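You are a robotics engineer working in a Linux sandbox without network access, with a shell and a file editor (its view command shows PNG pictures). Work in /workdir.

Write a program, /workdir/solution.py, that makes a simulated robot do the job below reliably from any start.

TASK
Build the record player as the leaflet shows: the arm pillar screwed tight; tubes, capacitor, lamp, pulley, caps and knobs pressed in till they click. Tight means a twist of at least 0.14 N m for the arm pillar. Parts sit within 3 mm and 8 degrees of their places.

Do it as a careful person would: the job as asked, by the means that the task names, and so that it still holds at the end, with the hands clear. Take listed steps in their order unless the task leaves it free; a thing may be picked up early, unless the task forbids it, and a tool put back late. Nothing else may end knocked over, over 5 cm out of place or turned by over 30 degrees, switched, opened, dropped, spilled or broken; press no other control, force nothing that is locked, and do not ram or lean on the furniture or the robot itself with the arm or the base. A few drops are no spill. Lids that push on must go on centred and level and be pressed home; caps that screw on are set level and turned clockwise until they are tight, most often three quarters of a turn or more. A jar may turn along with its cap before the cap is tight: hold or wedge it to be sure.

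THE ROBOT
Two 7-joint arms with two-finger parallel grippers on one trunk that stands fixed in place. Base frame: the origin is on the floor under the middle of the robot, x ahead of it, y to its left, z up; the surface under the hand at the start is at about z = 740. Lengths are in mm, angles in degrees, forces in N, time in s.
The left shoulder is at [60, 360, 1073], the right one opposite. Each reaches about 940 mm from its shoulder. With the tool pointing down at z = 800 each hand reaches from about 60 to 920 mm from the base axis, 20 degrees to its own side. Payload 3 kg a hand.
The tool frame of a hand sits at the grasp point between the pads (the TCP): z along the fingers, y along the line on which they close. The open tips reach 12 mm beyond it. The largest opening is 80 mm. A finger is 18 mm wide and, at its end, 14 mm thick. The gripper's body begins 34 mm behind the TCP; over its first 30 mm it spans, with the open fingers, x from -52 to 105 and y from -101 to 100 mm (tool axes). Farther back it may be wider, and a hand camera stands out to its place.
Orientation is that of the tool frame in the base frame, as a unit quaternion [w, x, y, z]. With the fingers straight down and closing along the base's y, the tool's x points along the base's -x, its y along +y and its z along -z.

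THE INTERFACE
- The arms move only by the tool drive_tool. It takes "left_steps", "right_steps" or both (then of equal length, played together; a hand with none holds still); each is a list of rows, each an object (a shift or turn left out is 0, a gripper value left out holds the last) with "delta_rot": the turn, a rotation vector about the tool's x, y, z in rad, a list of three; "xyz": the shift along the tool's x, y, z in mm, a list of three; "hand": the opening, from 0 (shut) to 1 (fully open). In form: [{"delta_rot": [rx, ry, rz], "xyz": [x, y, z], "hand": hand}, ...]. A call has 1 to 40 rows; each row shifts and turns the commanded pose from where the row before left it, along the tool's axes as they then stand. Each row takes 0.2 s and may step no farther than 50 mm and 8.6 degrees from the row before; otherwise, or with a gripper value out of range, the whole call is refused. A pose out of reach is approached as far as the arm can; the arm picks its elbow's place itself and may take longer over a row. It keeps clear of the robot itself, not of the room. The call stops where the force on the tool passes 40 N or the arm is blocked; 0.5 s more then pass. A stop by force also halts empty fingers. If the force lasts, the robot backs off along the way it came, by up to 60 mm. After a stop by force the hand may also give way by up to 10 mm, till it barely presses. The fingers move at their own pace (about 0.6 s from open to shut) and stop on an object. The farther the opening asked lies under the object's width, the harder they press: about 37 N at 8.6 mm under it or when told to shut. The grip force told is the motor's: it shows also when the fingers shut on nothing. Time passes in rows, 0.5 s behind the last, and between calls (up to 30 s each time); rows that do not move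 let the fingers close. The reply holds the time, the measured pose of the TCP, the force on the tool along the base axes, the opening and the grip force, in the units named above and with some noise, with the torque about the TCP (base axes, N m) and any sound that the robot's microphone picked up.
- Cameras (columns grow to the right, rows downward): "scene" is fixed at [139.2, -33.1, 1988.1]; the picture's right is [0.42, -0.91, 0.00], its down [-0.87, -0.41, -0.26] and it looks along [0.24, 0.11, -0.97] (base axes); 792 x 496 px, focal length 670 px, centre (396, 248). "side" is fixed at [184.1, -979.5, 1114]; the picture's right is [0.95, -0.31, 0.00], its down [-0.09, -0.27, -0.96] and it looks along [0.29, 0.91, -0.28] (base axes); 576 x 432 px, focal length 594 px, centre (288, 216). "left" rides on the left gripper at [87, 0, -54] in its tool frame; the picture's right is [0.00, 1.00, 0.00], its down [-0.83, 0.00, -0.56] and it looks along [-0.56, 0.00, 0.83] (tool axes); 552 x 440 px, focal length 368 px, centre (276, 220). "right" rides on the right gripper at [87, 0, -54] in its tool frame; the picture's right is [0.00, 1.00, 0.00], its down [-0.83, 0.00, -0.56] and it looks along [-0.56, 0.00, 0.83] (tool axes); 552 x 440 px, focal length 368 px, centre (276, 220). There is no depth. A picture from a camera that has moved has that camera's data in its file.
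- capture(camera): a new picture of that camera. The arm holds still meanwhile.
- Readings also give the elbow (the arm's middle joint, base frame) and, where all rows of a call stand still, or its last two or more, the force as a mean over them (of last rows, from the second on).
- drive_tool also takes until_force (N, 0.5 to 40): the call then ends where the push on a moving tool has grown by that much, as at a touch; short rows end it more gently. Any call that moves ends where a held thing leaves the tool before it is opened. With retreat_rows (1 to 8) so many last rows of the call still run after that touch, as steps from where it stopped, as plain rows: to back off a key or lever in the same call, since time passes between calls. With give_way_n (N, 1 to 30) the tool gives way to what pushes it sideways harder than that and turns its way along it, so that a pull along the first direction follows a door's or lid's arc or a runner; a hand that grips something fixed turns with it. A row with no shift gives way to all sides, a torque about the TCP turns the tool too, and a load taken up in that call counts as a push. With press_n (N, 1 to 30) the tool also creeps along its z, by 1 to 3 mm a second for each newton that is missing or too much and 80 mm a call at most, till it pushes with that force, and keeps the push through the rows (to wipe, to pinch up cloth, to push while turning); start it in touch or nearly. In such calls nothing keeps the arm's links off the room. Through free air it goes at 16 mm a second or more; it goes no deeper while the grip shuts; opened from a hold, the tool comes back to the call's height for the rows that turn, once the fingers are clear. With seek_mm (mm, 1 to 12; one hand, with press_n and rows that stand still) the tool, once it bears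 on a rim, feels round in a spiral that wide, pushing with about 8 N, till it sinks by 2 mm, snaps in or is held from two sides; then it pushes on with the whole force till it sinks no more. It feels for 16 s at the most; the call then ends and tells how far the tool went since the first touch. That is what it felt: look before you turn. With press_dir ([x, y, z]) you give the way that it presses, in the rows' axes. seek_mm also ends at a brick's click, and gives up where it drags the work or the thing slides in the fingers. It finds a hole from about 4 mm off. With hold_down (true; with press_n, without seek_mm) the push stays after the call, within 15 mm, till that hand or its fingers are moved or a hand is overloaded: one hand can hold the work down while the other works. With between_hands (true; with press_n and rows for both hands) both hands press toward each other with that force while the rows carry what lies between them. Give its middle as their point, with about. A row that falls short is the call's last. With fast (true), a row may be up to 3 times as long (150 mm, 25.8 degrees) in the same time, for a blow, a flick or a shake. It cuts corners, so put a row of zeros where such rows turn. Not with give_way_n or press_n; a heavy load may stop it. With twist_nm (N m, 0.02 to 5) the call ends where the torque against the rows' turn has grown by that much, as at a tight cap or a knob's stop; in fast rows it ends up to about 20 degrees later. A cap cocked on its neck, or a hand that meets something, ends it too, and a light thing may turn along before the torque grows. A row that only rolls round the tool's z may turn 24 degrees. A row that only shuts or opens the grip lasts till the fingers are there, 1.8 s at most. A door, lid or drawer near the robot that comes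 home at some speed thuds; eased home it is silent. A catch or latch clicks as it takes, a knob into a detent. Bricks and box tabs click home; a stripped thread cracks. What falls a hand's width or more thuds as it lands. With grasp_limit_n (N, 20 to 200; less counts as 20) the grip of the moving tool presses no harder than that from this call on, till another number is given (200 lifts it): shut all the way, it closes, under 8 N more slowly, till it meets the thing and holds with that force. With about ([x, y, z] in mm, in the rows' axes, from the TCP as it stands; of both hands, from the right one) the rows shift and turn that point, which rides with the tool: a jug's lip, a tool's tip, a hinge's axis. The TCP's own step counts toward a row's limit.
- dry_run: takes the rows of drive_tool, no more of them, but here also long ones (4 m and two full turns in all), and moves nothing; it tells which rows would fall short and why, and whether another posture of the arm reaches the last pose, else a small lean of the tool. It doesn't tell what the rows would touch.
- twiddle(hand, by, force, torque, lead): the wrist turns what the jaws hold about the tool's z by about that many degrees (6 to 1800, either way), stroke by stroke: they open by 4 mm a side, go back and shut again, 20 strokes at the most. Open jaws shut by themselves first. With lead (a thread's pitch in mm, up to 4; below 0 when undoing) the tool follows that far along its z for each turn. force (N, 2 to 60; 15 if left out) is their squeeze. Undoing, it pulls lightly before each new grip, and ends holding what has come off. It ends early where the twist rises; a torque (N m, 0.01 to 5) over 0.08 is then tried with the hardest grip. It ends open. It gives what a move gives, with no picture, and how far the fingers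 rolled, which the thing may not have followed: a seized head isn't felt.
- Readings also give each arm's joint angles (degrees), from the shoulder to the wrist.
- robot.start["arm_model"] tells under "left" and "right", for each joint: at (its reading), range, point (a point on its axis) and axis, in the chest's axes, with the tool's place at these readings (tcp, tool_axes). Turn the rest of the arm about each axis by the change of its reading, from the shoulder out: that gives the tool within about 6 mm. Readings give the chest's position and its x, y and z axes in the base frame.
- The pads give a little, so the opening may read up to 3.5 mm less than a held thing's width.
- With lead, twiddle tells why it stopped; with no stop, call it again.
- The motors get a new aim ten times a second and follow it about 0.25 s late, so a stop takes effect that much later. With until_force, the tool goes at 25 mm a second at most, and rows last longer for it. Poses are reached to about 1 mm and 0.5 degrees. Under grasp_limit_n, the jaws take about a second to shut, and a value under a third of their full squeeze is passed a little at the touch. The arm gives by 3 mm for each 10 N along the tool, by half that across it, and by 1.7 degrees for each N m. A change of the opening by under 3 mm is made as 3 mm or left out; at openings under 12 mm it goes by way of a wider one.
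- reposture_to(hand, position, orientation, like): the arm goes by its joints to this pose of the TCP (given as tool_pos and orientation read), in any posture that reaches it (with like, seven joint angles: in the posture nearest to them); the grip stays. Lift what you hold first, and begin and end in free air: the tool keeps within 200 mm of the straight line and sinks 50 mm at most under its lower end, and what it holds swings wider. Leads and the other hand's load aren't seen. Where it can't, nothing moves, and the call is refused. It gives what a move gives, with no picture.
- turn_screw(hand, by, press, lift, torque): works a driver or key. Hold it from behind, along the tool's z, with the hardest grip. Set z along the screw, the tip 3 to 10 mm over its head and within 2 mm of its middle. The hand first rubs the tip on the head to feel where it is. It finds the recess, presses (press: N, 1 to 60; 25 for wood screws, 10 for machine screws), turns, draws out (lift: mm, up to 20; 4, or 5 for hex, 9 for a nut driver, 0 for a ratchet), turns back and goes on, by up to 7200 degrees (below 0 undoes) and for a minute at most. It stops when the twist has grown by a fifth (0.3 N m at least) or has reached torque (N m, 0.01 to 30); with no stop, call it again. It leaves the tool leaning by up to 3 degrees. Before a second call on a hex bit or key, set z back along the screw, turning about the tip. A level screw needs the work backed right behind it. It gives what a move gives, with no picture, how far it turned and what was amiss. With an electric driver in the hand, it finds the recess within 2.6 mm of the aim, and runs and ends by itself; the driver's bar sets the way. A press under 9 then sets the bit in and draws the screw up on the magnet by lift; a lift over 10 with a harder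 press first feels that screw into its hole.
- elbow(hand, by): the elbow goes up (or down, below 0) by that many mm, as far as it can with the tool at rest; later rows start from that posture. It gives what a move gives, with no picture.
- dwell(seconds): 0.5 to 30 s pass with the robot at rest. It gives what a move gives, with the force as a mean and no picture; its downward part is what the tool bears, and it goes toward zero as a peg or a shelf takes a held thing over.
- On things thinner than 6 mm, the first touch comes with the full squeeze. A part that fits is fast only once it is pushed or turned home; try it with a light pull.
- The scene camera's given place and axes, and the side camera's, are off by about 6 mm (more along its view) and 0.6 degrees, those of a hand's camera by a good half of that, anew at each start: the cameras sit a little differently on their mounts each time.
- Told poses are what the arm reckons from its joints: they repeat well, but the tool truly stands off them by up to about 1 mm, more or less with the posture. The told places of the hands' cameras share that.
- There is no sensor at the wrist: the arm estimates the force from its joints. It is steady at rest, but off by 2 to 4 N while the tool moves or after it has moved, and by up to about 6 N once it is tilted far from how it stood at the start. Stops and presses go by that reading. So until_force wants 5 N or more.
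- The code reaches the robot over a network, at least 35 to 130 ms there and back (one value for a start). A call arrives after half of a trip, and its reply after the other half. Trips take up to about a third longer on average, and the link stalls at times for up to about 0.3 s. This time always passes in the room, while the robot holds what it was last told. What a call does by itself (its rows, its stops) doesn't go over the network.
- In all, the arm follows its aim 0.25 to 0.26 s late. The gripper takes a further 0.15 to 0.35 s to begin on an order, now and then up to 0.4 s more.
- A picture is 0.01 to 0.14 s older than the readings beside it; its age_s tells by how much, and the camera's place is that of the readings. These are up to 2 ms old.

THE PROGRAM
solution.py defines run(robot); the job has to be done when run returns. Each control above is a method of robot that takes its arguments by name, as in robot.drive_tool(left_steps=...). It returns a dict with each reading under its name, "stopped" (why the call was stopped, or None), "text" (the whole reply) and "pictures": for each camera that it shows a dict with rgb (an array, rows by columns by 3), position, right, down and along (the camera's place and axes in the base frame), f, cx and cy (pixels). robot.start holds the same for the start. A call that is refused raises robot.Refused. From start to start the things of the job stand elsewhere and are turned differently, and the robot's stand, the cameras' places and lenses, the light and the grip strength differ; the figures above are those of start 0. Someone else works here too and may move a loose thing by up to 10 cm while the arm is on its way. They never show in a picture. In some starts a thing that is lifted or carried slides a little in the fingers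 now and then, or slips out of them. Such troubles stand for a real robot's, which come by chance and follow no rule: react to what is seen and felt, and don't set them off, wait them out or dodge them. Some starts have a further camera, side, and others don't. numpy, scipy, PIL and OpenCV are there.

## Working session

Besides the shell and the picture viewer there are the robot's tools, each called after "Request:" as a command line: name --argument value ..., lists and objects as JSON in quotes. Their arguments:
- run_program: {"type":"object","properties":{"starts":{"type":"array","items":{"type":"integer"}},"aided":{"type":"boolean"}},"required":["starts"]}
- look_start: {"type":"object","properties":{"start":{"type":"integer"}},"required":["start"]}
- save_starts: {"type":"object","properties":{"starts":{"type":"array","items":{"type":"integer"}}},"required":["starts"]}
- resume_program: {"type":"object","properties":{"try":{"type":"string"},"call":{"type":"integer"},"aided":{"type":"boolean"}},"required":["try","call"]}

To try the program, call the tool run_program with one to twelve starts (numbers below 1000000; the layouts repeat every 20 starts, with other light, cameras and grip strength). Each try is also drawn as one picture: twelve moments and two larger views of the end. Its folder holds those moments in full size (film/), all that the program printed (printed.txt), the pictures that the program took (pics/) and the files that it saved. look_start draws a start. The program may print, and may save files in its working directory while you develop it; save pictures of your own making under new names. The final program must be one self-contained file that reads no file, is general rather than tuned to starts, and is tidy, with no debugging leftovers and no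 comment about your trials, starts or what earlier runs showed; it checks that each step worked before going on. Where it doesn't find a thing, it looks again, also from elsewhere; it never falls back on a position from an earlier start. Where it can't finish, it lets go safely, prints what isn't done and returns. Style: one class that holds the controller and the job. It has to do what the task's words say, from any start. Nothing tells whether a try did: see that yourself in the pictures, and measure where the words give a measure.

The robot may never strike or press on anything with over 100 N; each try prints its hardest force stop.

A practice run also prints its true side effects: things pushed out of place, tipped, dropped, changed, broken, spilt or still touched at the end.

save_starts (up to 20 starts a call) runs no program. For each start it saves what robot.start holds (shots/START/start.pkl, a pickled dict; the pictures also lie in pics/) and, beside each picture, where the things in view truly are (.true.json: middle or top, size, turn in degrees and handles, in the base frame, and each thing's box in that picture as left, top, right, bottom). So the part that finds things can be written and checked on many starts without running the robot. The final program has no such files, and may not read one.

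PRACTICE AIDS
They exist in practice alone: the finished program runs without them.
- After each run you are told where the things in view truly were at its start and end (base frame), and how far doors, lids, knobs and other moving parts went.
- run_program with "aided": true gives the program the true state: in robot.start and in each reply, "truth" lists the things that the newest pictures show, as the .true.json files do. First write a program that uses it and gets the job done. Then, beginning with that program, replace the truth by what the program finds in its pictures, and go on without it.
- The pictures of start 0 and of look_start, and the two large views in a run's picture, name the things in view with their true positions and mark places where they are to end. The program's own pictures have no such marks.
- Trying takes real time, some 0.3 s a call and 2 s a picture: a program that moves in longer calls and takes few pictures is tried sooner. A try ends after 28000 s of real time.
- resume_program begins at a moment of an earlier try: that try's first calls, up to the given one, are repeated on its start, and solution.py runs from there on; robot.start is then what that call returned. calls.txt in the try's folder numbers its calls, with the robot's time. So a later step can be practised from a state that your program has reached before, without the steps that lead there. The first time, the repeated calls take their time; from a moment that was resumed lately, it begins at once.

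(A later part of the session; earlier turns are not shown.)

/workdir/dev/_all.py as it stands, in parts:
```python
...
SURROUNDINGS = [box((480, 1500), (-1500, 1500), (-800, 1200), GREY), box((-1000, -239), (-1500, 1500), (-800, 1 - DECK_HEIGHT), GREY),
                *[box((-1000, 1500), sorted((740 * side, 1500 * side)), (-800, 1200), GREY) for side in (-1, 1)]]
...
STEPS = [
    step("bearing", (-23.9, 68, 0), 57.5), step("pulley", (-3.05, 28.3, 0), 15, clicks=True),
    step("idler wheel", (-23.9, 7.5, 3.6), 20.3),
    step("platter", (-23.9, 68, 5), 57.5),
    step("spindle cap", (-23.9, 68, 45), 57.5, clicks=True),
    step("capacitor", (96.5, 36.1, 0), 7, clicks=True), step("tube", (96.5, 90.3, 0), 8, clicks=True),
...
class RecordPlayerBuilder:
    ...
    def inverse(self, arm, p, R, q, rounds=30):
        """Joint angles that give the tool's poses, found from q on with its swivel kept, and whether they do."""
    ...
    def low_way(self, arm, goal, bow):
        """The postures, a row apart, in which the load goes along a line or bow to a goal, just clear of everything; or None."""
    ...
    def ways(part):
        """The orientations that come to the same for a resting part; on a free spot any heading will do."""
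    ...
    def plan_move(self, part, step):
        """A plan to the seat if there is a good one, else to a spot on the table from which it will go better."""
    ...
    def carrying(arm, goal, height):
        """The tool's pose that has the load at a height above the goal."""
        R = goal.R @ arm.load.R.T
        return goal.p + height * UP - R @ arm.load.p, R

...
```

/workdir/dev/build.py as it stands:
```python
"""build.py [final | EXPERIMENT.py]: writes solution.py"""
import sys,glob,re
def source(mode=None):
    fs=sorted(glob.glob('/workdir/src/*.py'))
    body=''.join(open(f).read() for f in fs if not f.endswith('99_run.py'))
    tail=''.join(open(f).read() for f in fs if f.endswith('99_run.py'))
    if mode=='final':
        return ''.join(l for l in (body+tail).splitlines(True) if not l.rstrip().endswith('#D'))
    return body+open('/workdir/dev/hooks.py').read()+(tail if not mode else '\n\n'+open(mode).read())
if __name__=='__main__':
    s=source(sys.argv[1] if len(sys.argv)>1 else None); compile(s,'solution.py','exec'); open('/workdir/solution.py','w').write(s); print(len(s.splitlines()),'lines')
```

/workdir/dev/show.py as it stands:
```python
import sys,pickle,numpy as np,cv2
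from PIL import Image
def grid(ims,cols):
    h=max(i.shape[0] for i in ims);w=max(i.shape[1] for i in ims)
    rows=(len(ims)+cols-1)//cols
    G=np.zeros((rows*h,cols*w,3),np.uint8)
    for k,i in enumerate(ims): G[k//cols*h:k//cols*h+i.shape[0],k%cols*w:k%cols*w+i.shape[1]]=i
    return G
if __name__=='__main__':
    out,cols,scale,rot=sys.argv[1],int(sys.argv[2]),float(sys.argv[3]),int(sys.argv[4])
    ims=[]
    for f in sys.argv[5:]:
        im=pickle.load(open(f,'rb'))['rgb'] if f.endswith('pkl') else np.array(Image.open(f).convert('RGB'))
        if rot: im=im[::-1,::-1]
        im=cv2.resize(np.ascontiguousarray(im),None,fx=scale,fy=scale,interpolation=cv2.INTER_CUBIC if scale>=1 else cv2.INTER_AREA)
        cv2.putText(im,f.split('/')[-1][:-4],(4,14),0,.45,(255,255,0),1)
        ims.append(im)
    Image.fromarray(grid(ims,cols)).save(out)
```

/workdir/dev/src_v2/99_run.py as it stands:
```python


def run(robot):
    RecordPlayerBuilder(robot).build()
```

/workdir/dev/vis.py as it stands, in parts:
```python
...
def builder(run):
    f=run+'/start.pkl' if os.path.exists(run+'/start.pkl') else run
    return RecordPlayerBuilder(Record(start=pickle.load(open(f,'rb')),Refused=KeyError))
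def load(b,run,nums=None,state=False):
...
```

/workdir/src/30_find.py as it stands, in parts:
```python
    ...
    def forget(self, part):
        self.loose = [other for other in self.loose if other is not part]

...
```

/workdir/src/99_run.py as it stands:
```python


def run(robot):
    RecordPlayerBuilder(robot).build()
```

Request:
run_program --starts '[200,202,203,205,207,208]' --aided true

```text
start 200: the program ran to its end; ended at 473 s after 303 calls; force stops 0; side effects: rp idler is still touched; picture: runs/026_start200/film.png
truly, at the start (base frame, mm): idler wheel middle [317.0, 572.0, 745.0], turned -54.0 degrees; platter bearing middle [353.0, 457.0, 750.0], turned -75.0 degrees; platter middle [630.0, 482.0, 760.0], turned 54.0 degrees; output transformer middle [434.0, -296.0, 760.0], turned 157.0 degrees; arm rest middle [645.0, -321.0, 762.0], turned -128.0 degrees; tone arm middle [575.0, -212.0, 753.0], turned -92.0 degrees; counterweight middle [624.0, -410.0, 747.0], turned 156.0 degrees; spindle cap middle [409.0, 346.0, 748.0], turned 93.0 degrees; amplifier tube middle [408.0, 563.0, 755.0], turned 145.0 degrees; amplifier tube middle [306.0, 213.0, 755.0], turned -56.0 degrees; capacitor middle [367.0, -182.0, 756.0], turned 159.0 degrees; pilot lamp middle [428.0, -117.0, 749.0], turned 23.0 degrees; arm pillar middle [486.0, -425.0, 753.0], turned -137.0 degrees; pivot cap middle [533.0, -321.0, 748.0], turned 133.0 degrees; control knob middle [351.0, -123.0, 749.0], turned -47.0 degrees; control knob middle [289.0, 11.0, 749.0], turned 171.0 degrees
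truly, at the end (base frame, mm): idler wheel middle [415.0, 424.0, 830.0], turned -111.0 degrees; platter bearing middle [451.0, 168.0, 813.0], turned -152.0 degrees; platter middle [630.0, 482.0, 760.0], turned 54.0 degrees; output transformer middle [434.0, -296.0, 760.0], turned 157.0 degrees; arm rest middle [645.0, -321.0, 762.0], turned -128.0 degrees; tone arm middle [575.0, -212.0, 753.0], turned -92.0 degrees; counterweight middle [624.0, -410.0, 747.0], turned 156.0 degrees; motor pulley middle [472.0, 128.0, 811.0], turned -84.0 degrees; spindle cap middle [409.0, 346.0, 748.0], turned 93.0 degrees; amplifier tube middle [408.0, 563.0, 755.0], turned 145.0 degrees; amplifier tube middle [306.0, 213.0, 755.0], turned -56.0 degrees; capacitor middle [367.0, -182.0, 756.0], turned 159.0 degrees; pilot lamp middle [428.0, -117.0, 749.0], turned 23.0 degrees; arm pillar middle [486.0, -425.0, 753.0], turned -137.0 degrees; pivot cap middle [533.0, -321.0, 748.0], turned 133.0 degrees; control knob middle [351.0, -123.0, 749.0], turned -47.0 degrees
idler wheel: dropped the idler wheel
idler wheel: there is no clear way to carry the idler wheel
idler wheel: there is nowhere to lay down the idler wheel
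idler wheel: there is nowhere to lay down the idler wheel
idler wheel: there is nowhere to lay down the idler wheel
idler wheel: there is nowhere to lay down the idler wheel
GAVE UP idler wheel the idler wheel won't go into its place
platter: there is nowhere to lay down the idler wheel
platter: there is nowhere to lay down the idler wheel
platter: there is nowhere to lay down the idler wheel
platter: there is nowhere to lay down the idler wheel
GAVE UP platter the platter won't go into its place
spindle cap: there is nowhere to lay down the idler wheel
spindle cap: there is nowhere to lay down the idler wheel
spindle cap: there is nowhere to lay down the idler wheel
spindle cap: there is nowhere to lay down the idler wheel
GAVE UP spindle cap the spindle cap won't go into its place
capacitor: there is nowhere to lay down the idler wheel
capacitor: there is nowhere to lay down the idler wheel
capacitor: there is nowhere to lay down the idler wheel
capacitor: there is nowhere to lay down the idler wheel
GAVE UP capacitor the capacitor won't go into its place
Not done: the hands couldn't be taken away: there is nowhere to lay down the idler wheel

start 202: the program ran to its end; ended at 3747 s after 2038 calls; force stops 0; side effects: none; picture: runs/026_start202/film.png
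truly, at the start (base frame, mm): idler wheel middle [362.0, 374.0, 745.0], turned 28.0 degrees; platter bearing middle [441.0, 338.0, 750.0], turned 77.0 degrees; platter middle [687.0, 493.0, 760.0], turned 67.0 degrees; output transformer middle [834.0, -166.0, 760.0], turned 136.0 degrees; arm rest middle [513.0, -264.0, 762.0], turned 127.0 degrees; tone arm middle [543.0, -138.0, 753.0], turned -89.0 degrees; counterweight middle [760.0, -257.0, 747.0], turned 76.0 degrees; motor pulley middle [455.0, 489.0, 749.0], turned -44.0 degrees; spindle cap middle [753.0, 139.0, 748.0], turned 50.0 degrees; amplifier tube middle [490.0, 415.0, 755.0], turned 133.0 degrees; amplifier tube middle [448.0, 614.0, 755.0], turned -95.0 degrees; capacitor middle [716.0, -147.0, 756.0], turned 127.0 degrees; pilot lamp middle [404.0, -186.0, 749.0], turned 96.0 degrees; arm pillar middle [351.0, -282.0, 753.0], turned 143.0 degrees; pivot cap middle [569.0, -196.0, 748.0], turned -164.0 degrees; control knob middle [722.0, -329.0, 749.0], turned -20.0 degrees
truly, at the end (base frame, mm): idler wheel middle [551.0, 107.0, 811.0], turned -131.0 degrees; platter bearing middle [551.0, 168.0, 812.0], turned -153.0 degrees; platter middle [550.0, 168.0, 827.0], turned 95.0 degrees; output transformer middle [666.0, 72.0, 822.0], turned 90.0 degrees; arm rest middle [525.0, -22.0, 824.0], turned -90.0 degrees; tone arm middle [578.0, -22.0, 851.0], turned -90.0 degrees; counterweight middle [677.0, -22.0, 854.0], turned 65.0 degrees; motor pulley middle [572.0, 128.0, 811.0], turned 92.0 degrees; spindle cap middle [651.0, 160.0, 817.0], turned 81.0 degrees; amplifier tube middle [671.0, 240.0, 839.0], turned -175.0 degrees; amplifier tube middle [671.0, 190.0, 839.0], turned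 39.0 degrees; capacitor middle [670.0, 137.0, 831.0], turned -66.0 degrees; pilot lamp middle [611.0, 40.0, 814.0], turned -29.0 degrees; arm pillar middle [637.0, -22.0, 832.0], turned -106.0 degrees; pivot cap middle [637.0, -22.0, 859.0], turned -115.0 degrees; control knob middle [519.0, 40.0, 811.0], turned 2.0 degrees
bearing: dropped the bearing
pulley: dropped the pulley
platter: dropped the platter
spindle cap: dropped the spindle cap
GAVE UP spindle cap the spindle cap isn't to be found
tube: dropped the tube
tube: the fingers didn't close on the tube
lamp: dropped the lamp
speed knob: dropped the speed knob
control knob: dropped the control knob
arm rest: dropped the arm rest
pivot cap: dropped the pivot cap
All 18 parts are fitted; the arm pillar was tightened to 0.25 N m.

start 203: the program ran to its end; ended at 207 s after 144 calls; force stops 0; side effects: none; picture: runs/026_start203/film.png
truly, at the start (base frame, mm): idler wheel middle [405.0, 261.0, 745.0], turned 59.0 degrees; platter bearing middle [329.0, 173.0, 750.0], turned -87.0 degrees; platter middle [637.0, 330.0, 760.0], turned 158.0 degrees; output transformer middle [366.0, -322.0, 760.0], turned -125.0 degrees; arm rest middle [316.0, -186.0, 762.0], turned -177.0 degrees; tone arm middle [502.0, -251.0, 753.0], turned 94.0 degrees; counterweight middle [542.0, -480.0, 747.0], turned 43.0 degrees; motor pulley middle [464.0, 354.0, 749.0], turned -56.0 degrees; spindle cap middle [309.0, -109.0, 748.0], turned 16.0 degrees; amplifier tube middle [301.0, 366.0, 755.0], turned -122.0 degrees; amplifier tube middle [439.0, 468.0, 755.0], turned -53.0 degrees; capacitor middle [411.0, -407.0, 756.0], turned -13.0 degrees; pilot lamp middle [406.0, -456.0, 749.0],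 turned -14.0 degrees; arm pillar middle [596.0, -313.0, 753.0], turned -174.0 degrees; pivot cap middle [485.0, -457.0, 748.0], turned 72.0 degrees; control knob middle [682.0, -352.0, 749.0], turned -152.0 degrees
truly, at the end (base frame, mm): idler wheel middle [405.0, 261.0, 745.0], turned 59.0 degrees; platter bearing middle [329.0, 173.0, 750.0], turned -87.0 degrees; platter middle [637.0, 330.0, 760.0], turned 158.0 degrees; output transformer middle [366.0, -322.0, 760.0], turned -125.0 degrees; arm rest middle [316.0, -186.0, 762.0], turned -177.0 degrees; tone arm middle [502.0, -251.0, 753.0], turned 94.0 degrees; counterweight middle [542.0, -480.0, 747.0], turned 43.0 degrees; motor pulley middle [464.0, 354.0, 749.0], turned -56.0 degrees; spindle cap middle [309.0, -109.0, 748.0], turned 16.0 degrees; amplifier tube middle [301.0, 366.0, 755.0], turned -122.0 degrees; amplifier tube middle [439.0, 468.0, 755.0], turned -53.0 degrees; capacitor middle [411.0, -407.0, 756.0], turned -13.0 degrees; pilot lamp middle [406.0, -456.0, 749.0], turned -14.0 degrees; arm pillar middle [596.0, -313.0, 753.0], turned -174.0 degrees; pivot cap middle [485.0, -457.0, 748.0], turned 72.0 degrees; control knob middle [682.0, -352.0, 749.0], turned -152.0 degrees
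Not done: it found no way there; nothing moved; not fitted: bearing, pulley, idler wheel, platter, spindle cap, capacitor, tube, tube, lamp, transformer, speed knob, control knob, control knob, arm pillar, arm rest, tone arm, counterweight, pivot cap

start 205: the program ran to its end; ended at 3627 s after 2122 calls; force stops 0; side effects: rp lamp on the floor; picture: runs/026_start205/film.png
truly, at the start (base frame, mm): idler wheel middle [578.0, 334.0, 745.0], turned 40.0 degrees; platter bearing middle [528.0, 405.0, 750.0], turned 74.0 degrees; platter middle [681.0, 511.0, 760.0], turned 112.0 degrees; output transformer middle [610.0, -351.0, 760.0], turned 52.0 degrees; arm rest middle [381.0, -7.0, 762.0], turned 97.0 degrees; tone arm middle [572.0, -107.0, 753.0], turned -86.0 degrees; counterweight middle [513.0, -195.0, 747.0], turned 14.0 degrees; motor pulley middle [373.0, 533.0, 749.0], turned -52.0 degrees; spindle cap middle [388.0, 173.0, 748.0], turned 69.0 degrees; amplifier tube middle [393.0, 286.0, 755.0], turned 68.0 degrees; amplifier tube middle [467.0, 481.0, 755.0], turned -168.0 degrees; capacitor middle [618.0, -220.0, 756.0], turned -148.0 degrees; pilot lamp middle [382.0, -84.0, 749.0], turned -48.0 degrees; arm pillar middle [495.0, -387.0, 753.0], turned 57.0 degrees; pivot cap middle [421.0, -276.0, 748.0], turned 62.0 degrees; control knob middle [690.0, -199.0, 749.0], turned 83.0 degrees
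truly, at the end (base frame, mm): platter bearing middle [551.0, 168.0, 812.0], turned 33.0 degrees; platter middle [551.0, 168.0, 827.0], turned 139.0 degrees; output transformer middle [667.0, 71.0, 822.0], turned 90.0 degrees; arm rest middle [525.0, -23.0, 824.0], turned -90.0 degrees; tone arm middle [577.0, -22.0, 851.0], turned -90.0 degrees; counterweight middle [676.0, -22.0, 854.0], turned 74.0 degrees; motor pulley middle [572.0, 128.0, 811.0], turned 151.0 degrees; spindle cap middle [551.0, 168.0, 855.0], turned 42.0 degrees; amplifier tube middle [671.0, 190.0, 839.0], turned 39.0 degrees; amplifier tube middle [671.0, 240.0, 839.0], turned -161.0 degrees; capacitor middle [671.0, 136.0, 830.0], turned -51.0 degrees; pilot lamp middle [629.0, 21.0, 9.0], turned 77.0 degrees; arm pillar middle [637.0, -22.0, 832.0], turned -122.0 degrees; pivot cap middle [637.0, -22.0, 859.0], turned 119.0 degrees; control knob middle [475.0, 40.0, 811.0], turned -165.0 degrees; control knob middle [519.0, 40.0, 811.0], turned -158.0 degrees
pulley: dropped the pulley
idler wheel: dropped the idler wheel
platter: dropped the platter
spindle cap: dropped the spindle cap
capacitor: dropped the capacitor
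capacitor: the capacitor slipped out of the fingers
capacitor: the capacitor isn't where it was
tube: dropped the tube
lamp: dropped the lamp
GAVE UP lamp the lamp isn't to be found
control knob: dropped the control knob
control knob: the control knob isn't where it was
control knob: the control knob isn't where it was
control knob: dropped the control knob
arm pillar: the arm pillar slipped out of the fingers
arm rest: dropped the arm rest
tone arm: dropped the tone arm
pivot cap: dropped the pivot cap
All 18 parts are fitted; the arm pillar was tightened to 0.25 N m.

start 207: the program ran to its end; ended at 3737 s after 2049 calls; force stops 0; side effects: none; picture: runs/026_start207/film.png
truly, at the start (base frame, mm): idler wheel middle [295.0, 194.0, 745.0], turned -179.0 degrees; platter bearing middle [285.0, 245.0, 750.0], turned -25.0 degrees; platter middle [548.0, 283.0, 760.0], turned -93.0 degrees; output transformer middle [281.0, -92.0, 760.0], turned 11.0 degrees; arm rest middle [567.0, -371.0, 762.0], turned 47.0 degrees; tone arm middle [500.0, -213.0, 753.0], turned -97.0 degrees; counterweight middle [477.0, -503.0, 747.0], turned 46.0 degrees; motor pulley middle [310.0, 139.0, 749.0], turned -36.0 degrees; spindle cap middle [421.0, 422.0, 748.0], turned -50.0 degrees; amplifier tube middle [378.0, 237.0, 755.0], turned 153.0 degrees; amplifier tube middle [256.0, 318.0, 755.0], turned 12.0 degrees; capacitor middle [406.0, -438.0, 756.0], turned 43.0 degrees; pilot lamp middle [484.0, -415.0, 749.0], turned -73.0 degrees; arm pillar middle [429.0, -306.0, 753.0], turned -157.0 degrees; pivot cap middle [632.0, -288.0, 748.0], turned 148.0 degrees; control knob middle [270.0, -1.0, 749.0], turned 84.0 degrees
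truly, at the end (base frame, mm): idler wheel middle [452.0, 7.0, 811.0], turned 140.0 degrees; platter bearing middle [452.0, 68.0, 813.0], turned 22.0 degrees; platter middle [621.0, 184.0, 793.0], turned -166.0 degrees; output transformer middle [567.0, -28.0, 822.0], turned -91.0 degrees; arm rest middle [567.0, -371.0, 762.0], turned 47.0 degrees; tone arm middle [500.0, -213.0, 753.0], turned -97.0 degrees; counterweight middle [477.0, -503.0, 747.0], turned 45.0 degrees; motor pulley middle [473.0, 28.0, 811.0], turned 166.0 degrees; spindle cap middle [452.0, 68.0, 855.0], turned -130.0 degrees; amplifier tube middle [572.0, 89.0, 839.0], turned 107.0 degrees; amplifier tube middle [576.0, 307.0, 755.0], turned 66.0 degrees; capacitor middle [564.0, 36.0, 834.0], turned -173.0 degrees; pilot lamp middle [511.0, -60.0, 814.0], turned -82.0 degrees; arm pillar middle [458.0, -481.0, 753.0], turned -81.0 degrees; pivot cap middle [632.0, -288.0, 748.0], turned 148.0 degrees; control knob middle [270.0, -1.0, 749.0], turned 84.0 degrees
bearing: dropped the bearing
bearing: the bearing isn't where it was
platter: dropped the platter
GAVE UP platter the platter isn't to be found
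capacitor: dropped the capacitor
capacitor: the capacitor isn't on its seat
GAVE UP capacitor the capacitor isn't to be found
tube: dropped the tube
tube: there is no clear way to carry the tube
tube: the hand met something on its way
tube: the fingers met something beside the tube
tube: the fingers met something beside the tube
tube: the fingers met something beside the tube
tube: the fingers met something beside the tube
tube: the fingers met something beside the tube
tube: the fingers met something beside the tube
tube: the fingers met something beside the tube
tube: the fingers met something beside the tube
GAVE UP tube the tube won't go into its place
lamp: dropped the lamp
transformer: dropped the transformer
speed knob: it found no way there; nothing moved
speed knob: it found no way there; nothing moved
speed knob: it found no way there; nothing moved
speed knob: it found no way there; nothing moved
speed knob: it found no way there; nothing moved
speed knob: it found no way there; nothing moved
speed knob: it found no way there; nothing moved
speed knob: it found no way there; nothing moved
speed knob: it found no way there; nothing moved
speed knob: it found no way there; nothing moved
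GAVE UP speed knob the speed knob won't go into its place
All 18 parts are fitted; the arm pillar was tightened to 0.25 N m.

start 208: the program ran to its end; ended at 1172 s after 665 calls; force stops 0; side effects: rp spindle cap is still touched; picture: runs/026_start208/film.png
truly, at the start (base frame, mm): idler wheel middle [410.0, 283.0, 745.0], turned -57.0 degrees; platter bearing middle [458.0, 514.0, 750.0], turned 75.0 degrees; platter middle [677.0, 297.0, 760.0], turned -86.0 degrees; output transformer middle [676.0, -425.0, 760.0], turned -103.0 degrees; arm rest middle [547.0, -285.0, 762.0], turned -67.0 degrees; tone arm middle [542.0, -218.0, 753.0], turned -98.0 degrees; counterweight middle [535.0, -336.0, 747.0], turned -175.0 degrees; motor pulley middle [431.0, 424.0, 749.0], turned 174.0 degrees; spindle cap middle [487.0, 314.0, 748.0], turned -167.0 degrees; amplifier tube middle [346.0, 408.0, 754.0], turned -97.0 degrees; amplifier tube middle [546.0, 320.0, 755.0], turned -94.0 degrees; capacitor middle [839.0, -424.0, 756.0], turned 109.0 degrees; pilot lamp middle [490.0, -513.0, 749.0], turned -67.0 degrees; arm pillar middle [701.0, -221.0, 753.0], turned -89.0 degrees; pivot cap middle [498.0, -445.0, 748.0], turned -174.0 degrees; control knob middle [401.0, 44.0, 749.0], turned -20.0 degrees
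truly, at the end (base frame, mm): idler wheel middle [552.0, 7.0, 811.0], turned 91.0 degrees; platter bearing middle [551.0, 68.0, 813.0], turned 22.0 degrees; platter middle [582.0, 94.0, 850.0], turned -77.0 degrees; output transformer middle [676.0, -425.0, 760.0], turned -103.0 degrees; arm rest middle [547.0, -285.0, 762.0], turned -67.0 degrees; tone arm middle [542.0, -218.0, 753.0], turned -98.0 degrees; counterweight middle [535.0, -336.0, 747.0], turned -175.0 degrees; motor pulley middle [572.0, 28.0, 811.0], turned 120.0 degrees; spindle cap middle [553.0, 63.0, 956.0], turned 73.0 degrees; amplifier tube middle [346.0, 408.0, 754.0], turned -97.0 degrees; amplifier tube middle [546.0, 320.0, 755.0], turned -94.0 degrees; capacitor middle [839.0, -424.0, 756.0], turned 109.0 degrees; pilot lamp middle [490.0, -513.0, 749.0], turned -67.0 degrees; arm pillar middle [701.0, -221.0, 753.0], turned -89.0 degrees; pivot cap middle [498.0, -445.0, 748.0], turned -174.0 degrees; control knob middle [401.0, 44.0, 749.0], turned -20.0 degrees
bearing: dropped the bearing
pulley: dropped the pulley
idler wheel: dropped the idler wheel
platter: dropped the platter
GAVE UP platter the platter isn't to be found
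spindle cap: the spindle cap stands on the rim of its seat
spindle cap: there is nowhere to lay down the spindle cap
spindle cap: there is nowhere to lay down the spindle cap
spindle cap: there is nowhere to lay down the spindle cap
spindle cap: there is nowhere to lay down the spindle cap
GAVE UP spindle cap the spindle cap won't go into its place
capacitor: there is nowhere to lay down the spindle cap
capacitor: there is nowhere to lay down the spindle cap
capacitor: there is nowhere to lay down the spindle cap
capacitor: there is nowhere to lay down the spindle cap
GAVE UP capacitor the capacitor won't go into its place
tube: there is nowhere to lay down the spindle cap
tube: there is nowhere to lay down the spindle cap
tube: there is nowhere to lay down the spindle cap
tube: there is nowhere to lay down the spindle cap
GAVE UP tube the tube won't go into its place
Not done: the hands couldn't be taken away: there is nowhere to lay down the spindle cap
```

```bash
cd /workdir; tail -12 runs/026_start203/log.txt | cut -c1-260; echo; grep -n -A32 "DROP idler" runs/026_start200/log.txt | cut -c1-220; echo; grep -n -B6 -A6 "TROUBLE speed knob" runs/026_start207/log.txt | head -50 | cut -c1-260
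```

```text
[34 124 153s/293w77c] found counterweight [ 541.5 -479.9  740.4] [0. 0. 1.] 0.74 [  66.7 -429.4  -54.9] False
[34 124 153s/293w77c] found transformer [ 366.3 -322.2  740.4] [0. 0. 1.] 0.62 [-108.6 -271.7  -42.2] False
[34 124 153s/293w77c] found pulley [464.3 353.9 740.4] [0. 0. 1.] 0.62 [-10.6 404.4 -53.1] 0.4
[34 124 153s/293w77c] found tube [416.6 496.7 757.7] [ 0.6 -0.8 -0.1] 0.51 [-35.4 518.8 -47.2] False
[34 124 153s/293w77c] found lamp [ 394.4 -453.1  749.4] [ 1.  -0.3  0. ] 0.51 [ -69.3 -405.9  -53. ] False
[34 124 153s/293w77c] found tube [321.2 395.9 757.7] [-0.6 -0.8 -0.1] 0.5 [-174.   416.1  -47.2] False
[34 124 153s/293w77c] found capacitor [ 438.  -413.6  756.4] [-1.   0.2  0. ] 0.49 [ -64.7 -356.7  -46. ] False
[34 124 153s/293w77c] found arm pillar [ 626.7 -310.8  753.7] [-1.  -0.1  0. ] 0.49 [ 121.9 -263.   -48.7] False
[34 124 153s/293w77c] stock 16 missing []
[34 125 185s/309w78c]    refused right [ 47.9  25.7   4.2 101.4   6.4  72.8  -2.6] [ 71.8  55.8  -0.   57.4  -4.8  75.7 -26.6] 2
[34 126 186s/310w78c]    refused right [ 60.2  40.9   1.7  79.2   1.   74.5 -14.9] [ 71.8  55.8  -0.   57.4  -4.8  75.7 -26.6] 1
[34 127 188s/311w78c]    refused right [ 64.4  48.5   3.4  68.2  -4.1  75.2 -19.7] [ 71.8  55.8  -0.   57.4  -4.8  75.7 -26.6] 0

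64:[46 263 416s/519w100c] DROP idler wheel [-58.  322.5 -36.3]
65-[46 265 418s/520w100c] TROUBLE idler wheel dropped the idler wheel 
66-[47 270 424s/523w100c]    truth idler wheel [-59.8 323.  -57. ] tilt 0 yaw -111.0
67-[50 281 437s/530w100c] deck 0.93 0.93 [0.8 0.2 0. ] -0.05
68-[50 281 437s/532w102c] found idler wheel [415.7 424.2 740. ] [0. 0. 1.] 0.86 [-59.  324.2 -57. ] False
69-[50 281 437s/532w102c] stock 4 missing []
70-[50 281 437s/537w106c] PLAN idler wheel left 4.59 pitch 5.0 [ 0.  0. 14.] 41.2 [8. 8.] seat
71-[51 285 447s/542w106c] recheck idler wheel 0.79 0.89 [-0.1 -0.5 -0.1] 0.0 1
72-[52 288 454s/544w106c] recheck idler wheel 0.83 0.94 [ 0.1 -0.1  0.3] 0.0 1
73-[52 300 468s/550w106c] at grasp [-0.8  0.2  0.7] [-0.2 -0.1  0.2]
74-[52 301 470s/551w106c] grip 40.1 41.2 [-0.3  1.1  0.3]
75-[52 301 470s/552w107c] TROUBLE idler wheel there is no clear way to carry the idler wheel 
76-[52 303 473s/557w109c] TROUBLE idler wheel there is nowhere to lay down the idler wheel 
77-[52 303 473s/560w110c] TROUBLE idler wheel there is nowhere to lay down the idler wheel 
78-[52 303 473s/563w112c] TROUBLE idler wheel there is nowhere to lay down the idler wheel 
79-[52 303 473s/565w114c] TROUBLE idler wheel there is nowhere to lay down the idler wheel 
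80-[52 303 473s/565w114c] GAVE UP idler wheel the idler wheel won't go into its place
81-[52 303 473s/568w115c] TROUBLE platter there is nowhere to lay down the idler wheel 
82-[52 303 473s/570w117c] TROUBLE platter there is nowhere to lay down the idler wheel 
83-[52 303 473s/572w119c] TROUBLE platter there is nowhere to lay down the idler wheel 
84-[52 303 473s/575w120c] TROUBLE platter there is nowhere to lay down the idler wheel 
85-[52 303 473s/575w120c] GAVE UP platter the platter won't go into its place
86-[52 303 473s/579w122c] TROUBLE spindle cap there is nowhere to lay down the idler wheel 
87-[52 303 473s/583w124c] TROUBLE spindle cap there is nowhere to lay down the idler wheel 
88-[52 303 473s/585w126c] TROUBLE spindle cap there is nowhere to lay down the idler wheel 
89-[52 303 473s/588w128c] TROUBLE spindle cap there is nowhere to lay down the idler wheel 
90-[52 303 473s/588w128c] GAVE UP spindle cap the spindle cap won't go into its place
91-[52 303 473s/591w129c] TROUBLE capacitor there is nowhere to lay down the idler wheel 
92-[52 303 473s/593w131c] TROUBLE capacitor there is nowhere to lay down the idler wheel 
93-[52 303 473s/596w133c] TROUBLE capacitor there is nowhere to lay down the idler wheel 
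94-[52 303 473s/600w135c] TROUBLE capacitor there is nowhere to lay down the idler wheel 
95-[52 303 473s/600w135c] GAVE UP capacitor the capacitor won't go into its place

470-[307 1802 3376s/4141w1757c]     after [-2.6 -0.3 -0.8] F [-1.  -1.2 -5.6] w 39.6
471-[310 1816 3393s/4155w1758c] inspect transformer 0.48 0.72 h 0.14 aside 0.8 askew 0.66 3
472-[310 1816 3393s/4158w1761c] PLAN speed knob left 1.01 pitch 0.0 [ 0.  0. 15.] 27.0 [8. 8.] seat
473-[310 1818 3400s/4161w1761c]    refused left [ 71.2  41.3 -10.7  86.9   5.6  53.3  -1.7] [ 71.9  48.4  -0.   80.    0.   51.5 -48.1] 2
474-[310 1819 3401s/4162w1761c]    refused left [ 70.   44.9  -3.4  83.3   0.9  52.6 -23.9] [ 71.9  48.4  -0.   80.    0.   51.5 -48.1] 1
475-[310 1820 3402s/4163w1761c]    refused left [ 69.5  46.7   0.2  81.5  -1.6  52.1 -35. ] [ 71.9  48.4  -0.   80.    0.   51.5 -48.1] 0
476:[310 1820 3402s/4163w1761c] TROUBLE speed knob it found no way there; nothing moved 
477-[314 1836 3422s/4178w1762c] deck 0.88 0.88 [ 0.5 -0.5  0. ] -0.12
478-[314 1836 3422s/4178w1763c] stock 4 missing []
479-[314 1836 3422s/4180w1765c] PLAN speed knob left 1.01 pitch 0.0 [ 0.  0. 15.] 27.0 [8. 8.] seat
480-[314 1836 3422s/4182w1765c]    refused left [ 39.9  12.8   4.  103.5  -6.9  84.8 -14.1] [ 71.9  48.4  -0.   80.    0.   51.5 -18.1] 2
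481-[314 1837 3427s/4183w1765c]    refused left [ 54.8  30.8   3.4  91.5  -4.5  68.4 -15.3] [ 71.9  48.4  -0.   80.    0.   51.5 -18.1] 1
482-[314 1838 3428s/4183w1765c]    refused left [ 62.2  39.7   3.2  85.7  -3.5  60.2 -15.9] [ 71.9  48.4  -0.   80.    0.   51.5 -18.1] 0
483:[314 1838 3428s/4183w1765c] TROUBLE speed knob it found no way there; nothing moved 
484-[318 1855 3450s/4200w1766c] deck 0.83 0.83 [ 0.3 -0.9  0. ] -0.16
485-[318 1855 3450s/4200w1767c] stock 4 missing []
486-[318 1855 3450s/4203w1769c] PLAN speed knob left 1.02 pitch 0.0 [ 0.  0. 15.] 27.0 [8. 8.] seat
487-[318 1855 3450s/4204w1769c]    refused left [ 44.2  10.8   1.4 106.9 -12.8  81.  -30.4] [ 71.9  48.4  -0.   80.    0.   51.5 -78.1] 2
488-[318 1856 3455s/4205w1769c]    refused left [ 56.5  29.8   2.5  93.1  -7.3  66.8 -54. ] [ 71.9  48.4  -0.   80.    0.   51.5 -78.1] 1
489-[318 1857 3457s/4206w1769c]    refused left [ 62.6  39.    3.2  86.9  -5.3  58.8 -65.1] [ 71.9  48.4  -0.   80.    0.   51.5 -78.1] 0
490:[318 1857 3457s/4206w1769c] TROUBLE speed knob it found no way there; nothing moved 
491-[322 1875 3480s/4222w1770c] deck 0.86 0.86 [ 0.4 -0.7  0. ] -0.18
492-[322 1875 3480s/4222w1771c] stock 4 missing []
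493-[322 1875 3480s/4224w1773c] PLAN speed knob left 1.04 pitch 0.0 [ 0.  0. 15.] 27.0 [8. 8.] seat
494-[322 1875 3480s/4226w1773c]    refused left [ 44.5  10.5   0.9 107.2 -12.6  80.7 -30.5] [71.9 48.4 -0.  80.   0.  51.5 11.9] 2
495-[322 1876 3484s/4226w1773c]    refused left [57.1 29.4  1.9 93.7 -7.  66.1 -8.9] [71.9 48.4 -0.  80.   0.  51.5 11.9] 1
496-[322 1877 3485s/4227w1773c]    refused left [64.8 39.   0.6 86.6 -3.2 59.1  1.3] [71.9 48.4 -0.  80.   0.  51.5 11.9] 0
497:[322 1877 3485s/4227w1773c] TROUBLE speed knob it found no way there; nothing moved 
498-[326 1893 3505s/4241w1774c] deck 0.89 0.89 [ 0.8 -0.6  0. ] -0.12
499-[326 1893 3505s/4241w1774c] stock 4 missing []
500-[326 1893 3505s/4243w1776c] PLAN speed knob left 1.04 pitch 0.0 [ 0.  0. 15.] 27.0 [8. 8.] seat
501-[326 1894 3509s/4246w1776c]    refused left [ 55.3  30.7   2.9  91.6  -4.2  68.4 -60.8] [  71.9   48.4   -0.    80.     0.    51.5 -108.1] 2
502-[326 1895 3511s/4246w1776c]    refused left [ 62.   39.7   3.5  85.8  -4.   60.  -83.3] [  71.9   48.4   -0.    80.     0.    51.5 -108.1] 1
503-[326 1896 3512s/4247w1776c]    refused left [ 65.5  44.    3.7  83.2  -3.7  55.5 -94.7] [  71.9   48.4   -0.    80.     0.    51.5 -108.1] 0
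504:[326 1896 3512s/4247w1776c] TROUBLE speed knob it found no way there; nothing moved 
505-[330 1913 3534s/4262w1777c] deck 0.84 0.84 [ 0.1 -0.9  0. ] -0.05
506-[330 1913 3534s/4263w1778c] stock 4 missing []
507-[330 1913 3534s/4265w1780c] PLAN speed knob left 1.08 pitch 0.0 [ 0.  0. 15.] 27.0 [8. 8.] seat
508-[330 1913 3534s/4266w1780c]    refused left [ 42.4  12.8   1.2 103.6  -6.4  84.7 -14.4] [71.9 48.4 -0.  80.   0.  51.5 41.9] 2
509-[330 1914 3538s/4267w1780c]    refused left [57.2 30.7  0.5 91.7 -3.4 68.3 13.9] [71.9 48.4 -0.  80.   0.  51.5 41.9] 1
510-[330 1915 3539s/4268w1780c]    refused left [63.4 39.4  1.6 86.1 -2.9 59.7 28.5] [71.9 48.4 -0.  80.   0.  51.5 41.9] 0
511:[330 1915 3539s/4268w1780c] TROUBLE speed knob it found no way there; nothing moved 
512-[334 1931 3558s/4282w1781c] deck 0.84 0.84 [ 0.9 -1.   0. ] -0.15
513-[334 1931 3558s/4282w1781c] stock 4 missing []
514-[334 1931 3558s/4284w1783c] PLAN speed knob left 1.09 pitch 0.0 [ 0.  0. 15.] 27.0 [8. 8.] seat
515-[334 1932 3563s/4287w1783c]    refused left [ 56.7  29.6   2.2  93.4  -7.2  66.5 -83.8] [  71.9   48.4   -0.    80.     0.    51.5 -138.1] 2
516-[334 1933 3565s/4288w1783c]    refused left [  64.2   39.1    1.3   86.6   -4.    59.2 -110.8] [  71.9   48.4   -0.    80.     0.    51.5 -138.1] 1
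517-[334 1934 3566s/4288w1783c]    refused left [  65.9   43.9    3.4   83.2   -4.5   55.5 -123.2] [  71.9   48.4   -0.    80.     0.    51.5 -138.1] 0
518:[334 1934 3566s/4288w1783c] TROUBLE speed knob it found no way there; nothing moved 
519-[338 1952 3590s/4304w1784c] deck 0.78 0.78 [ 0.5 -1.   0. ] -0.14
```

```bash
cd /workdir; cat > dev/t.py <<'E'
from vis import *
def state(r,n):
    b=builder(r); w=load(b,r,[n],True)[0]; b.log=lambda *a:print(*a)
    k=w.d['built']; T=b.loose; b.loose,b.built=T[:len(T)-k],T[len(T)-k:]
    b.surroundings=[Record(shape=SURROUNDINGS,p=b.deck.p,R=b.deck.R)]
    for a in b.arms:
        if a is not w.arm: a.q=a.rest
    return b,w
if __name__=='__main__':
    b,w=state('runs/026_start200',52); arm=w.arm
    print(np.degrees(arm.limits).T, np.degrees(arm.q))
    part=[p for p in b.loose if p.name=='idler wheel'][0]; pl=b.plan_move(part,STEPS[2])
    print([np.degrees(h) for h in pl.hovers], pl.p)
    p,R=part.p+pl.ways[0]@pl.p, pl.ways[0]@pl.R
    arm.q=b.inverse(arm,p[None],R[None],arm.q[None])[0][0]; arm.p,arm.R=p,R; arm.width=40
    arm.load=Record(name=part.name,shape=part.shape,p=(part.p-p)@R,R=pl.R.T,width=40); b.forget(part)
    seat=b.seat(STEPS[2]); seat.R=pl.ways[-1]; p,R=b.carrying(arm,seat,STEPS[2].lead+14)
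    goal=b.inverse(arm,p[None],R[None],pl.hovers[-1][None])[0][0]
    print(np.degrees(arm.q),np.degrees(goal))
    import types
    old=b.strain
    def strain(a,q):
        s=old(a,q); print('  strain inf',np.flatnonzero(~np.isfinite(s)),len(s),'maxdiff',np.abs(np.diff(q,axis=0)).max(), np.degrees(q[~np.isfinite(s)][:1])); return s
    b.strain=strain
    for bow in (0,60,-60,130,-130,220,-220): print(bow,b.low_way(arm,goal,bow) is not None)
E
cp dev/t.py dev/state.py; python dev/t.py; grep -n -B12 -A3 "no clear way to carry" runs/026_start207/log.txt | cut -c1-200; grep -n -B16 -m1 "nowhere" runs/026_start208/log.txt | cut -c1-200
```

```text
[[-164.  -99. -164.    6. -164.  -33. -209.]
 [ 164.   99.  164.  174.  164.  179.  119.]] [ -2.7  12.7  -5.1 158.4  15.6  13.3  17. ]
[array([ 33.77,   0.93, -43.53, 160.21,   7.89,  23.63,  22.86]), array([ 33.09,   2.85,   0.67, 142.92,  -8.4 ,  35.71, -69.33])] [ 0.  0. 14.]
[ -1.74  19.41  -3.91 156.02  25.44   9.66   9.25] [ 32.59  10.74   0.66 143.19 -10.81  27.63 -67.08]
  strain inf [0 1 2] 33 maxdiff 0.05699471911567398 [[ -2.83  15.05  -4.37 157.61  18.52  12.2   14.63]]
0 False
  strain inf [0 1 2 3] 33 maxdiff 0.0552517494164409 [[ -2.83  15.05  -4.37 157.61  18.52  12.2   14.63]]
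60 False
  strain inf [0 1 2 3 4 5 6 7 8] 33 maxdiff 0.06517291627663332 [[ -2.83  15.05  -4.37 157.61  18.52  12.2   14.63]]
-60 False
  strain inf [0 1 2] 44 maxdiff 0.042285081795067625 [[ -2.83  15.06  -4.37 157.6   18.53  12.2   14.62]]
130 False
-130 False
  strain inf [0 1] 64 maxdiff 0.032714529772387646 [[ -2.83  15.06  -4.37 157.6   18.54  12.19  14.61]]
220 False
-220 False
279-[207 1074 2118s/2808w1206c]     press 24 [-0.3  0.4 -1.1] F [-3.8 -2.6 23.7] w 25.6
280-[207 1075 2120s/2813w1206c]     press 30 [-1.2  0.3 -1.9] F [-9.2 -5.2 27.4] w 25.6 heard: snap
281-[207 1076 2121s/2815w1206c]     after [-1.3  0.3 -1.9] F [ 3.   2.6 13.9] w 25.6
282-[208 1081 2128s/2829w1211c] PLAN tube left 6.34 pitch 80.0 [ 5.   0.  38.5] 26.6 [8. 8.] seat
283-[209 1089 2145s/2838w1212c] recheck tube 0.53 0.59 [2.3 2.3 0.2] -4.77 1
284-[209 1089 2145s/2844w1217c] PLAN tube left 6.49 pitch 80.0 [ 5.   0.  38.5] 26.6 [8. 8.] seat
285-[210 1093 2153s/2849w1217c] recheck tube 0.57 0.64 [ 0.3 -0.9  0. ] -4.01 1
286-[210 1093 2153s/2855w1223c] PLAN tube left 6.75 pitch 80.0 [ 5.   0.  38.5] 26.6 [8. 8.] seat
287-[211 1097 2162s/2860w1224c] recheck tube 0.54 0.6 [0.2 0.1 0.2] -0.37 1
288-[212 1100 2168s/2864w1224c] recheck tube 0.53 0.61 [0.9 1.2 0.4] 2.51 1
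289-[212 1112 2182s/2871w1224c] at grasp [ 0.3 -0.2  0.5] [0.1 0.  0.4]
290-[212 1113 2184s/2872w1224c] grip 25.6 26.6 [-1.4 -0.5 -2.4]
291:[212 1113 2184s/2872w1224c] TROUBLE tube there is no clear way to carry the tube 
292-[212 1115 2188s/2876w1225c]    way 5 37 8.32 [105.   69.   42.4  44.4  45.1  45.   43.8  41.6  39.1  38.2]
293-[212 1116 2191s/2879w1225c]    carry 9 [-13.5   5.   13.9  -1.8 -13.    6.9   7.6] 0.92
294-[212 1117 2194s/2882w1225c]    carry 9 [-27.9  11.6  30.5  -2.8 -31.2  12.1  17.9] 0.71
137-[118 622 1083s/1121w319c] found tube [887.1 -39.3 757.5] [-0.   1.  -0.1] 0.48 [311.   -3.  -47.2] False
138-[118 622 1083s/1121w319c] stock 2 missing ['platter']
139-[118 622 1083s/1121w319c] GAVE UP platter the platter isn't to be found
140-[118 622 1083s/1128w322c] PLAN spindle cap right 1.65 pitch 5.0 [ 0.  0. 16.] 31.8 [8. 8.] seat
141-[119 628 1104s/1138w322c] recheck spindle cap 0.79 0.88 [-0.7  0.2  0.2] 0.0 1
142-[120 631 1111s/1142w322c] recheck spindle cap 0.86 0.94 [-0.  -0.1 -0.1] -0.0 1
143-[120 643 1125s/1148w322c] at grasp [ 0.9 -0.2  0. ] [-0.  -0.2  0.2]
144-[120 644 1126s/1149w322c] grip 30.7 31.8 [-0.6 -0.6  0.8]
145-[120 644 1126s/1150w323c]    way 5 28 13.05 [ 35.1  59.9  71.2  89.1 119.3 121.4 153.5]
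146-[120 646 1131s/1154w323c]    carry 9 [ 3.8  0.  -6.5  0.   6.9 -0.2 -2.8] 0.3
147-[120 647 1134s/1157w323c]    carry 9 [  9.1   0.6 -12.6   0.   11.    0.1  -5.3] 0.81
148-[120 648 1136s/1160w323c]    carry 9 [ 18.7   2.  -21.4  -0.2  15.    0.6  -9.4] 0.8
149-[121 653 1141s/1165w323c] seat 0.62 [0.  0.2 0. ]
150-[121 662 1152s/1179w323c]     down 6.5 True [ 1.   0.4 17.8] F [ 0.5 -1.7  5.1] w 30.7
151-[121 663 1169s/1202w323c]     press 12 [ 1.7 -4.5 15.3] F [-1.2 -0.5  8.5] w 30.7 the right tool went since the first touch: [0.9, -4.8, -2.5]
152-[121 663 1169s/1202w323c] TROUBLE spindle cap the spindle cap stands on the rim of its seat 
153:[121 665 1172s/1207w324c] TROUBLE spindle cap there is nowhere to lay down the spindle cap 
```

```bash
cd /workdir; ls; ls src dev runs; wc -l src/*.py; cat dev/build.py
```

```text
dev
pics
runs
shots
solution.py
src
start0
view
dev:
_all.py
base.py
build.py
carrytest.py
colours.py
crops.py
deckfit.py
e1.py
e2.py
e3.py
e4.py
e5.py
e6.py
e7.py
e8.py
e9.py
edit.py
falltest.py
fast.py
final_025.py
findtest.py
geo.py
hand.py
hooks.py
inhand.py
inspecttest.py
kin.py
montage.py
noway.py
partcrops.py
partfit.py
plantest.py
rechecktest.py
rect.py
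shapefit.py
show.py
slides.py
slidetest.py
src_v1
src_v2
state.py
t.py
t10.py
t2.py
truths.pkl
vis.py
why.py
x_drop.py

runs:
002_start0
003_start0
004_start0
005_start0
006_start0
006_start1
006_start2
006_start3
006_start4
006_start5
006_start6
006_start7
006_start8
006_start9
007_start0
008_start1
008_start10
008_start2
008_start3
008_start4
008_start5
008_start6
008_start7
008_start8
008_start9
009_start0
009_start1
009_start2
009_start3
009_start4
009_start5
009_start6
009_start7
009_start8
009_start9
010_start10
010_start11
010_start12
010_start13
010_start14
010_start15
010_start16
010_start17
010_start18
010_start19
011_start2
012_start2
013_start7
014_start10
014_start7
014_start8
015_start10
016_start10
017_start10
018_start15
018_start16
018_start7
018_start8
019_start8
021_start0
021_start1
021_start2
021_start3
021_start4
021_start5
022_start3
022_start5
022_start6
022_start7
022_start8
022_start9
024_start10
024_start13
024_start16
024_start17
024_start18
024_start19
025_start101
025_start104
025_start111
025_start112
025_start114
025_start115
026_start200
026_start202
026_start203
026_start205
026_start207
026_start208

src:
00_head.py
10_models.py
12_robot.py
20_vision.py
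30_find.py
40_arms.py
45_look.py
50_plan.py
60_handle.py
70_job.py
99_run.py
    91 src/00_head.py
   125 src/10_models.py
    74 src/12_robot.py
   206 src/20_vision.py
   317 src/30_find.py
   346 src/40_arms.py
   138 src/45_look.py
   275 src/50_plan.py
   295 src/60_handle.py
   167 src/70_job.py
     4 src/99_run.py
  2038 total
"""build.py [final | EXPERIMENT.py]: writes solution.py"""
import sys,glob,re
def source(mode=None):
    fs=sorted(glob.glob('/workdir/src/*.py'))
    body=''.join(open(f).read() for f in fs if not f.endswith('99_run.py'))
    tail=''.join(open(f).read() for f in fs if f.endswith('99_run.py'))
    if mode=='final':
        return ''.join(l for l in (body+tail).splitlines(True) if not l.rstrip().endswith('#D'))
    return body+open('/workdir/dev/hooks.py').read()+(tail if not mode else '\n\n'+open(mode).read())
if __name__=='__main__':
    s=source(sys.argv[1] if len(sys.argv)>1 else None); compile(s,'solution.py','exec'); open('/workdir/solution.py','w').write(s); print(len(s.splitlines()),'lines')
```

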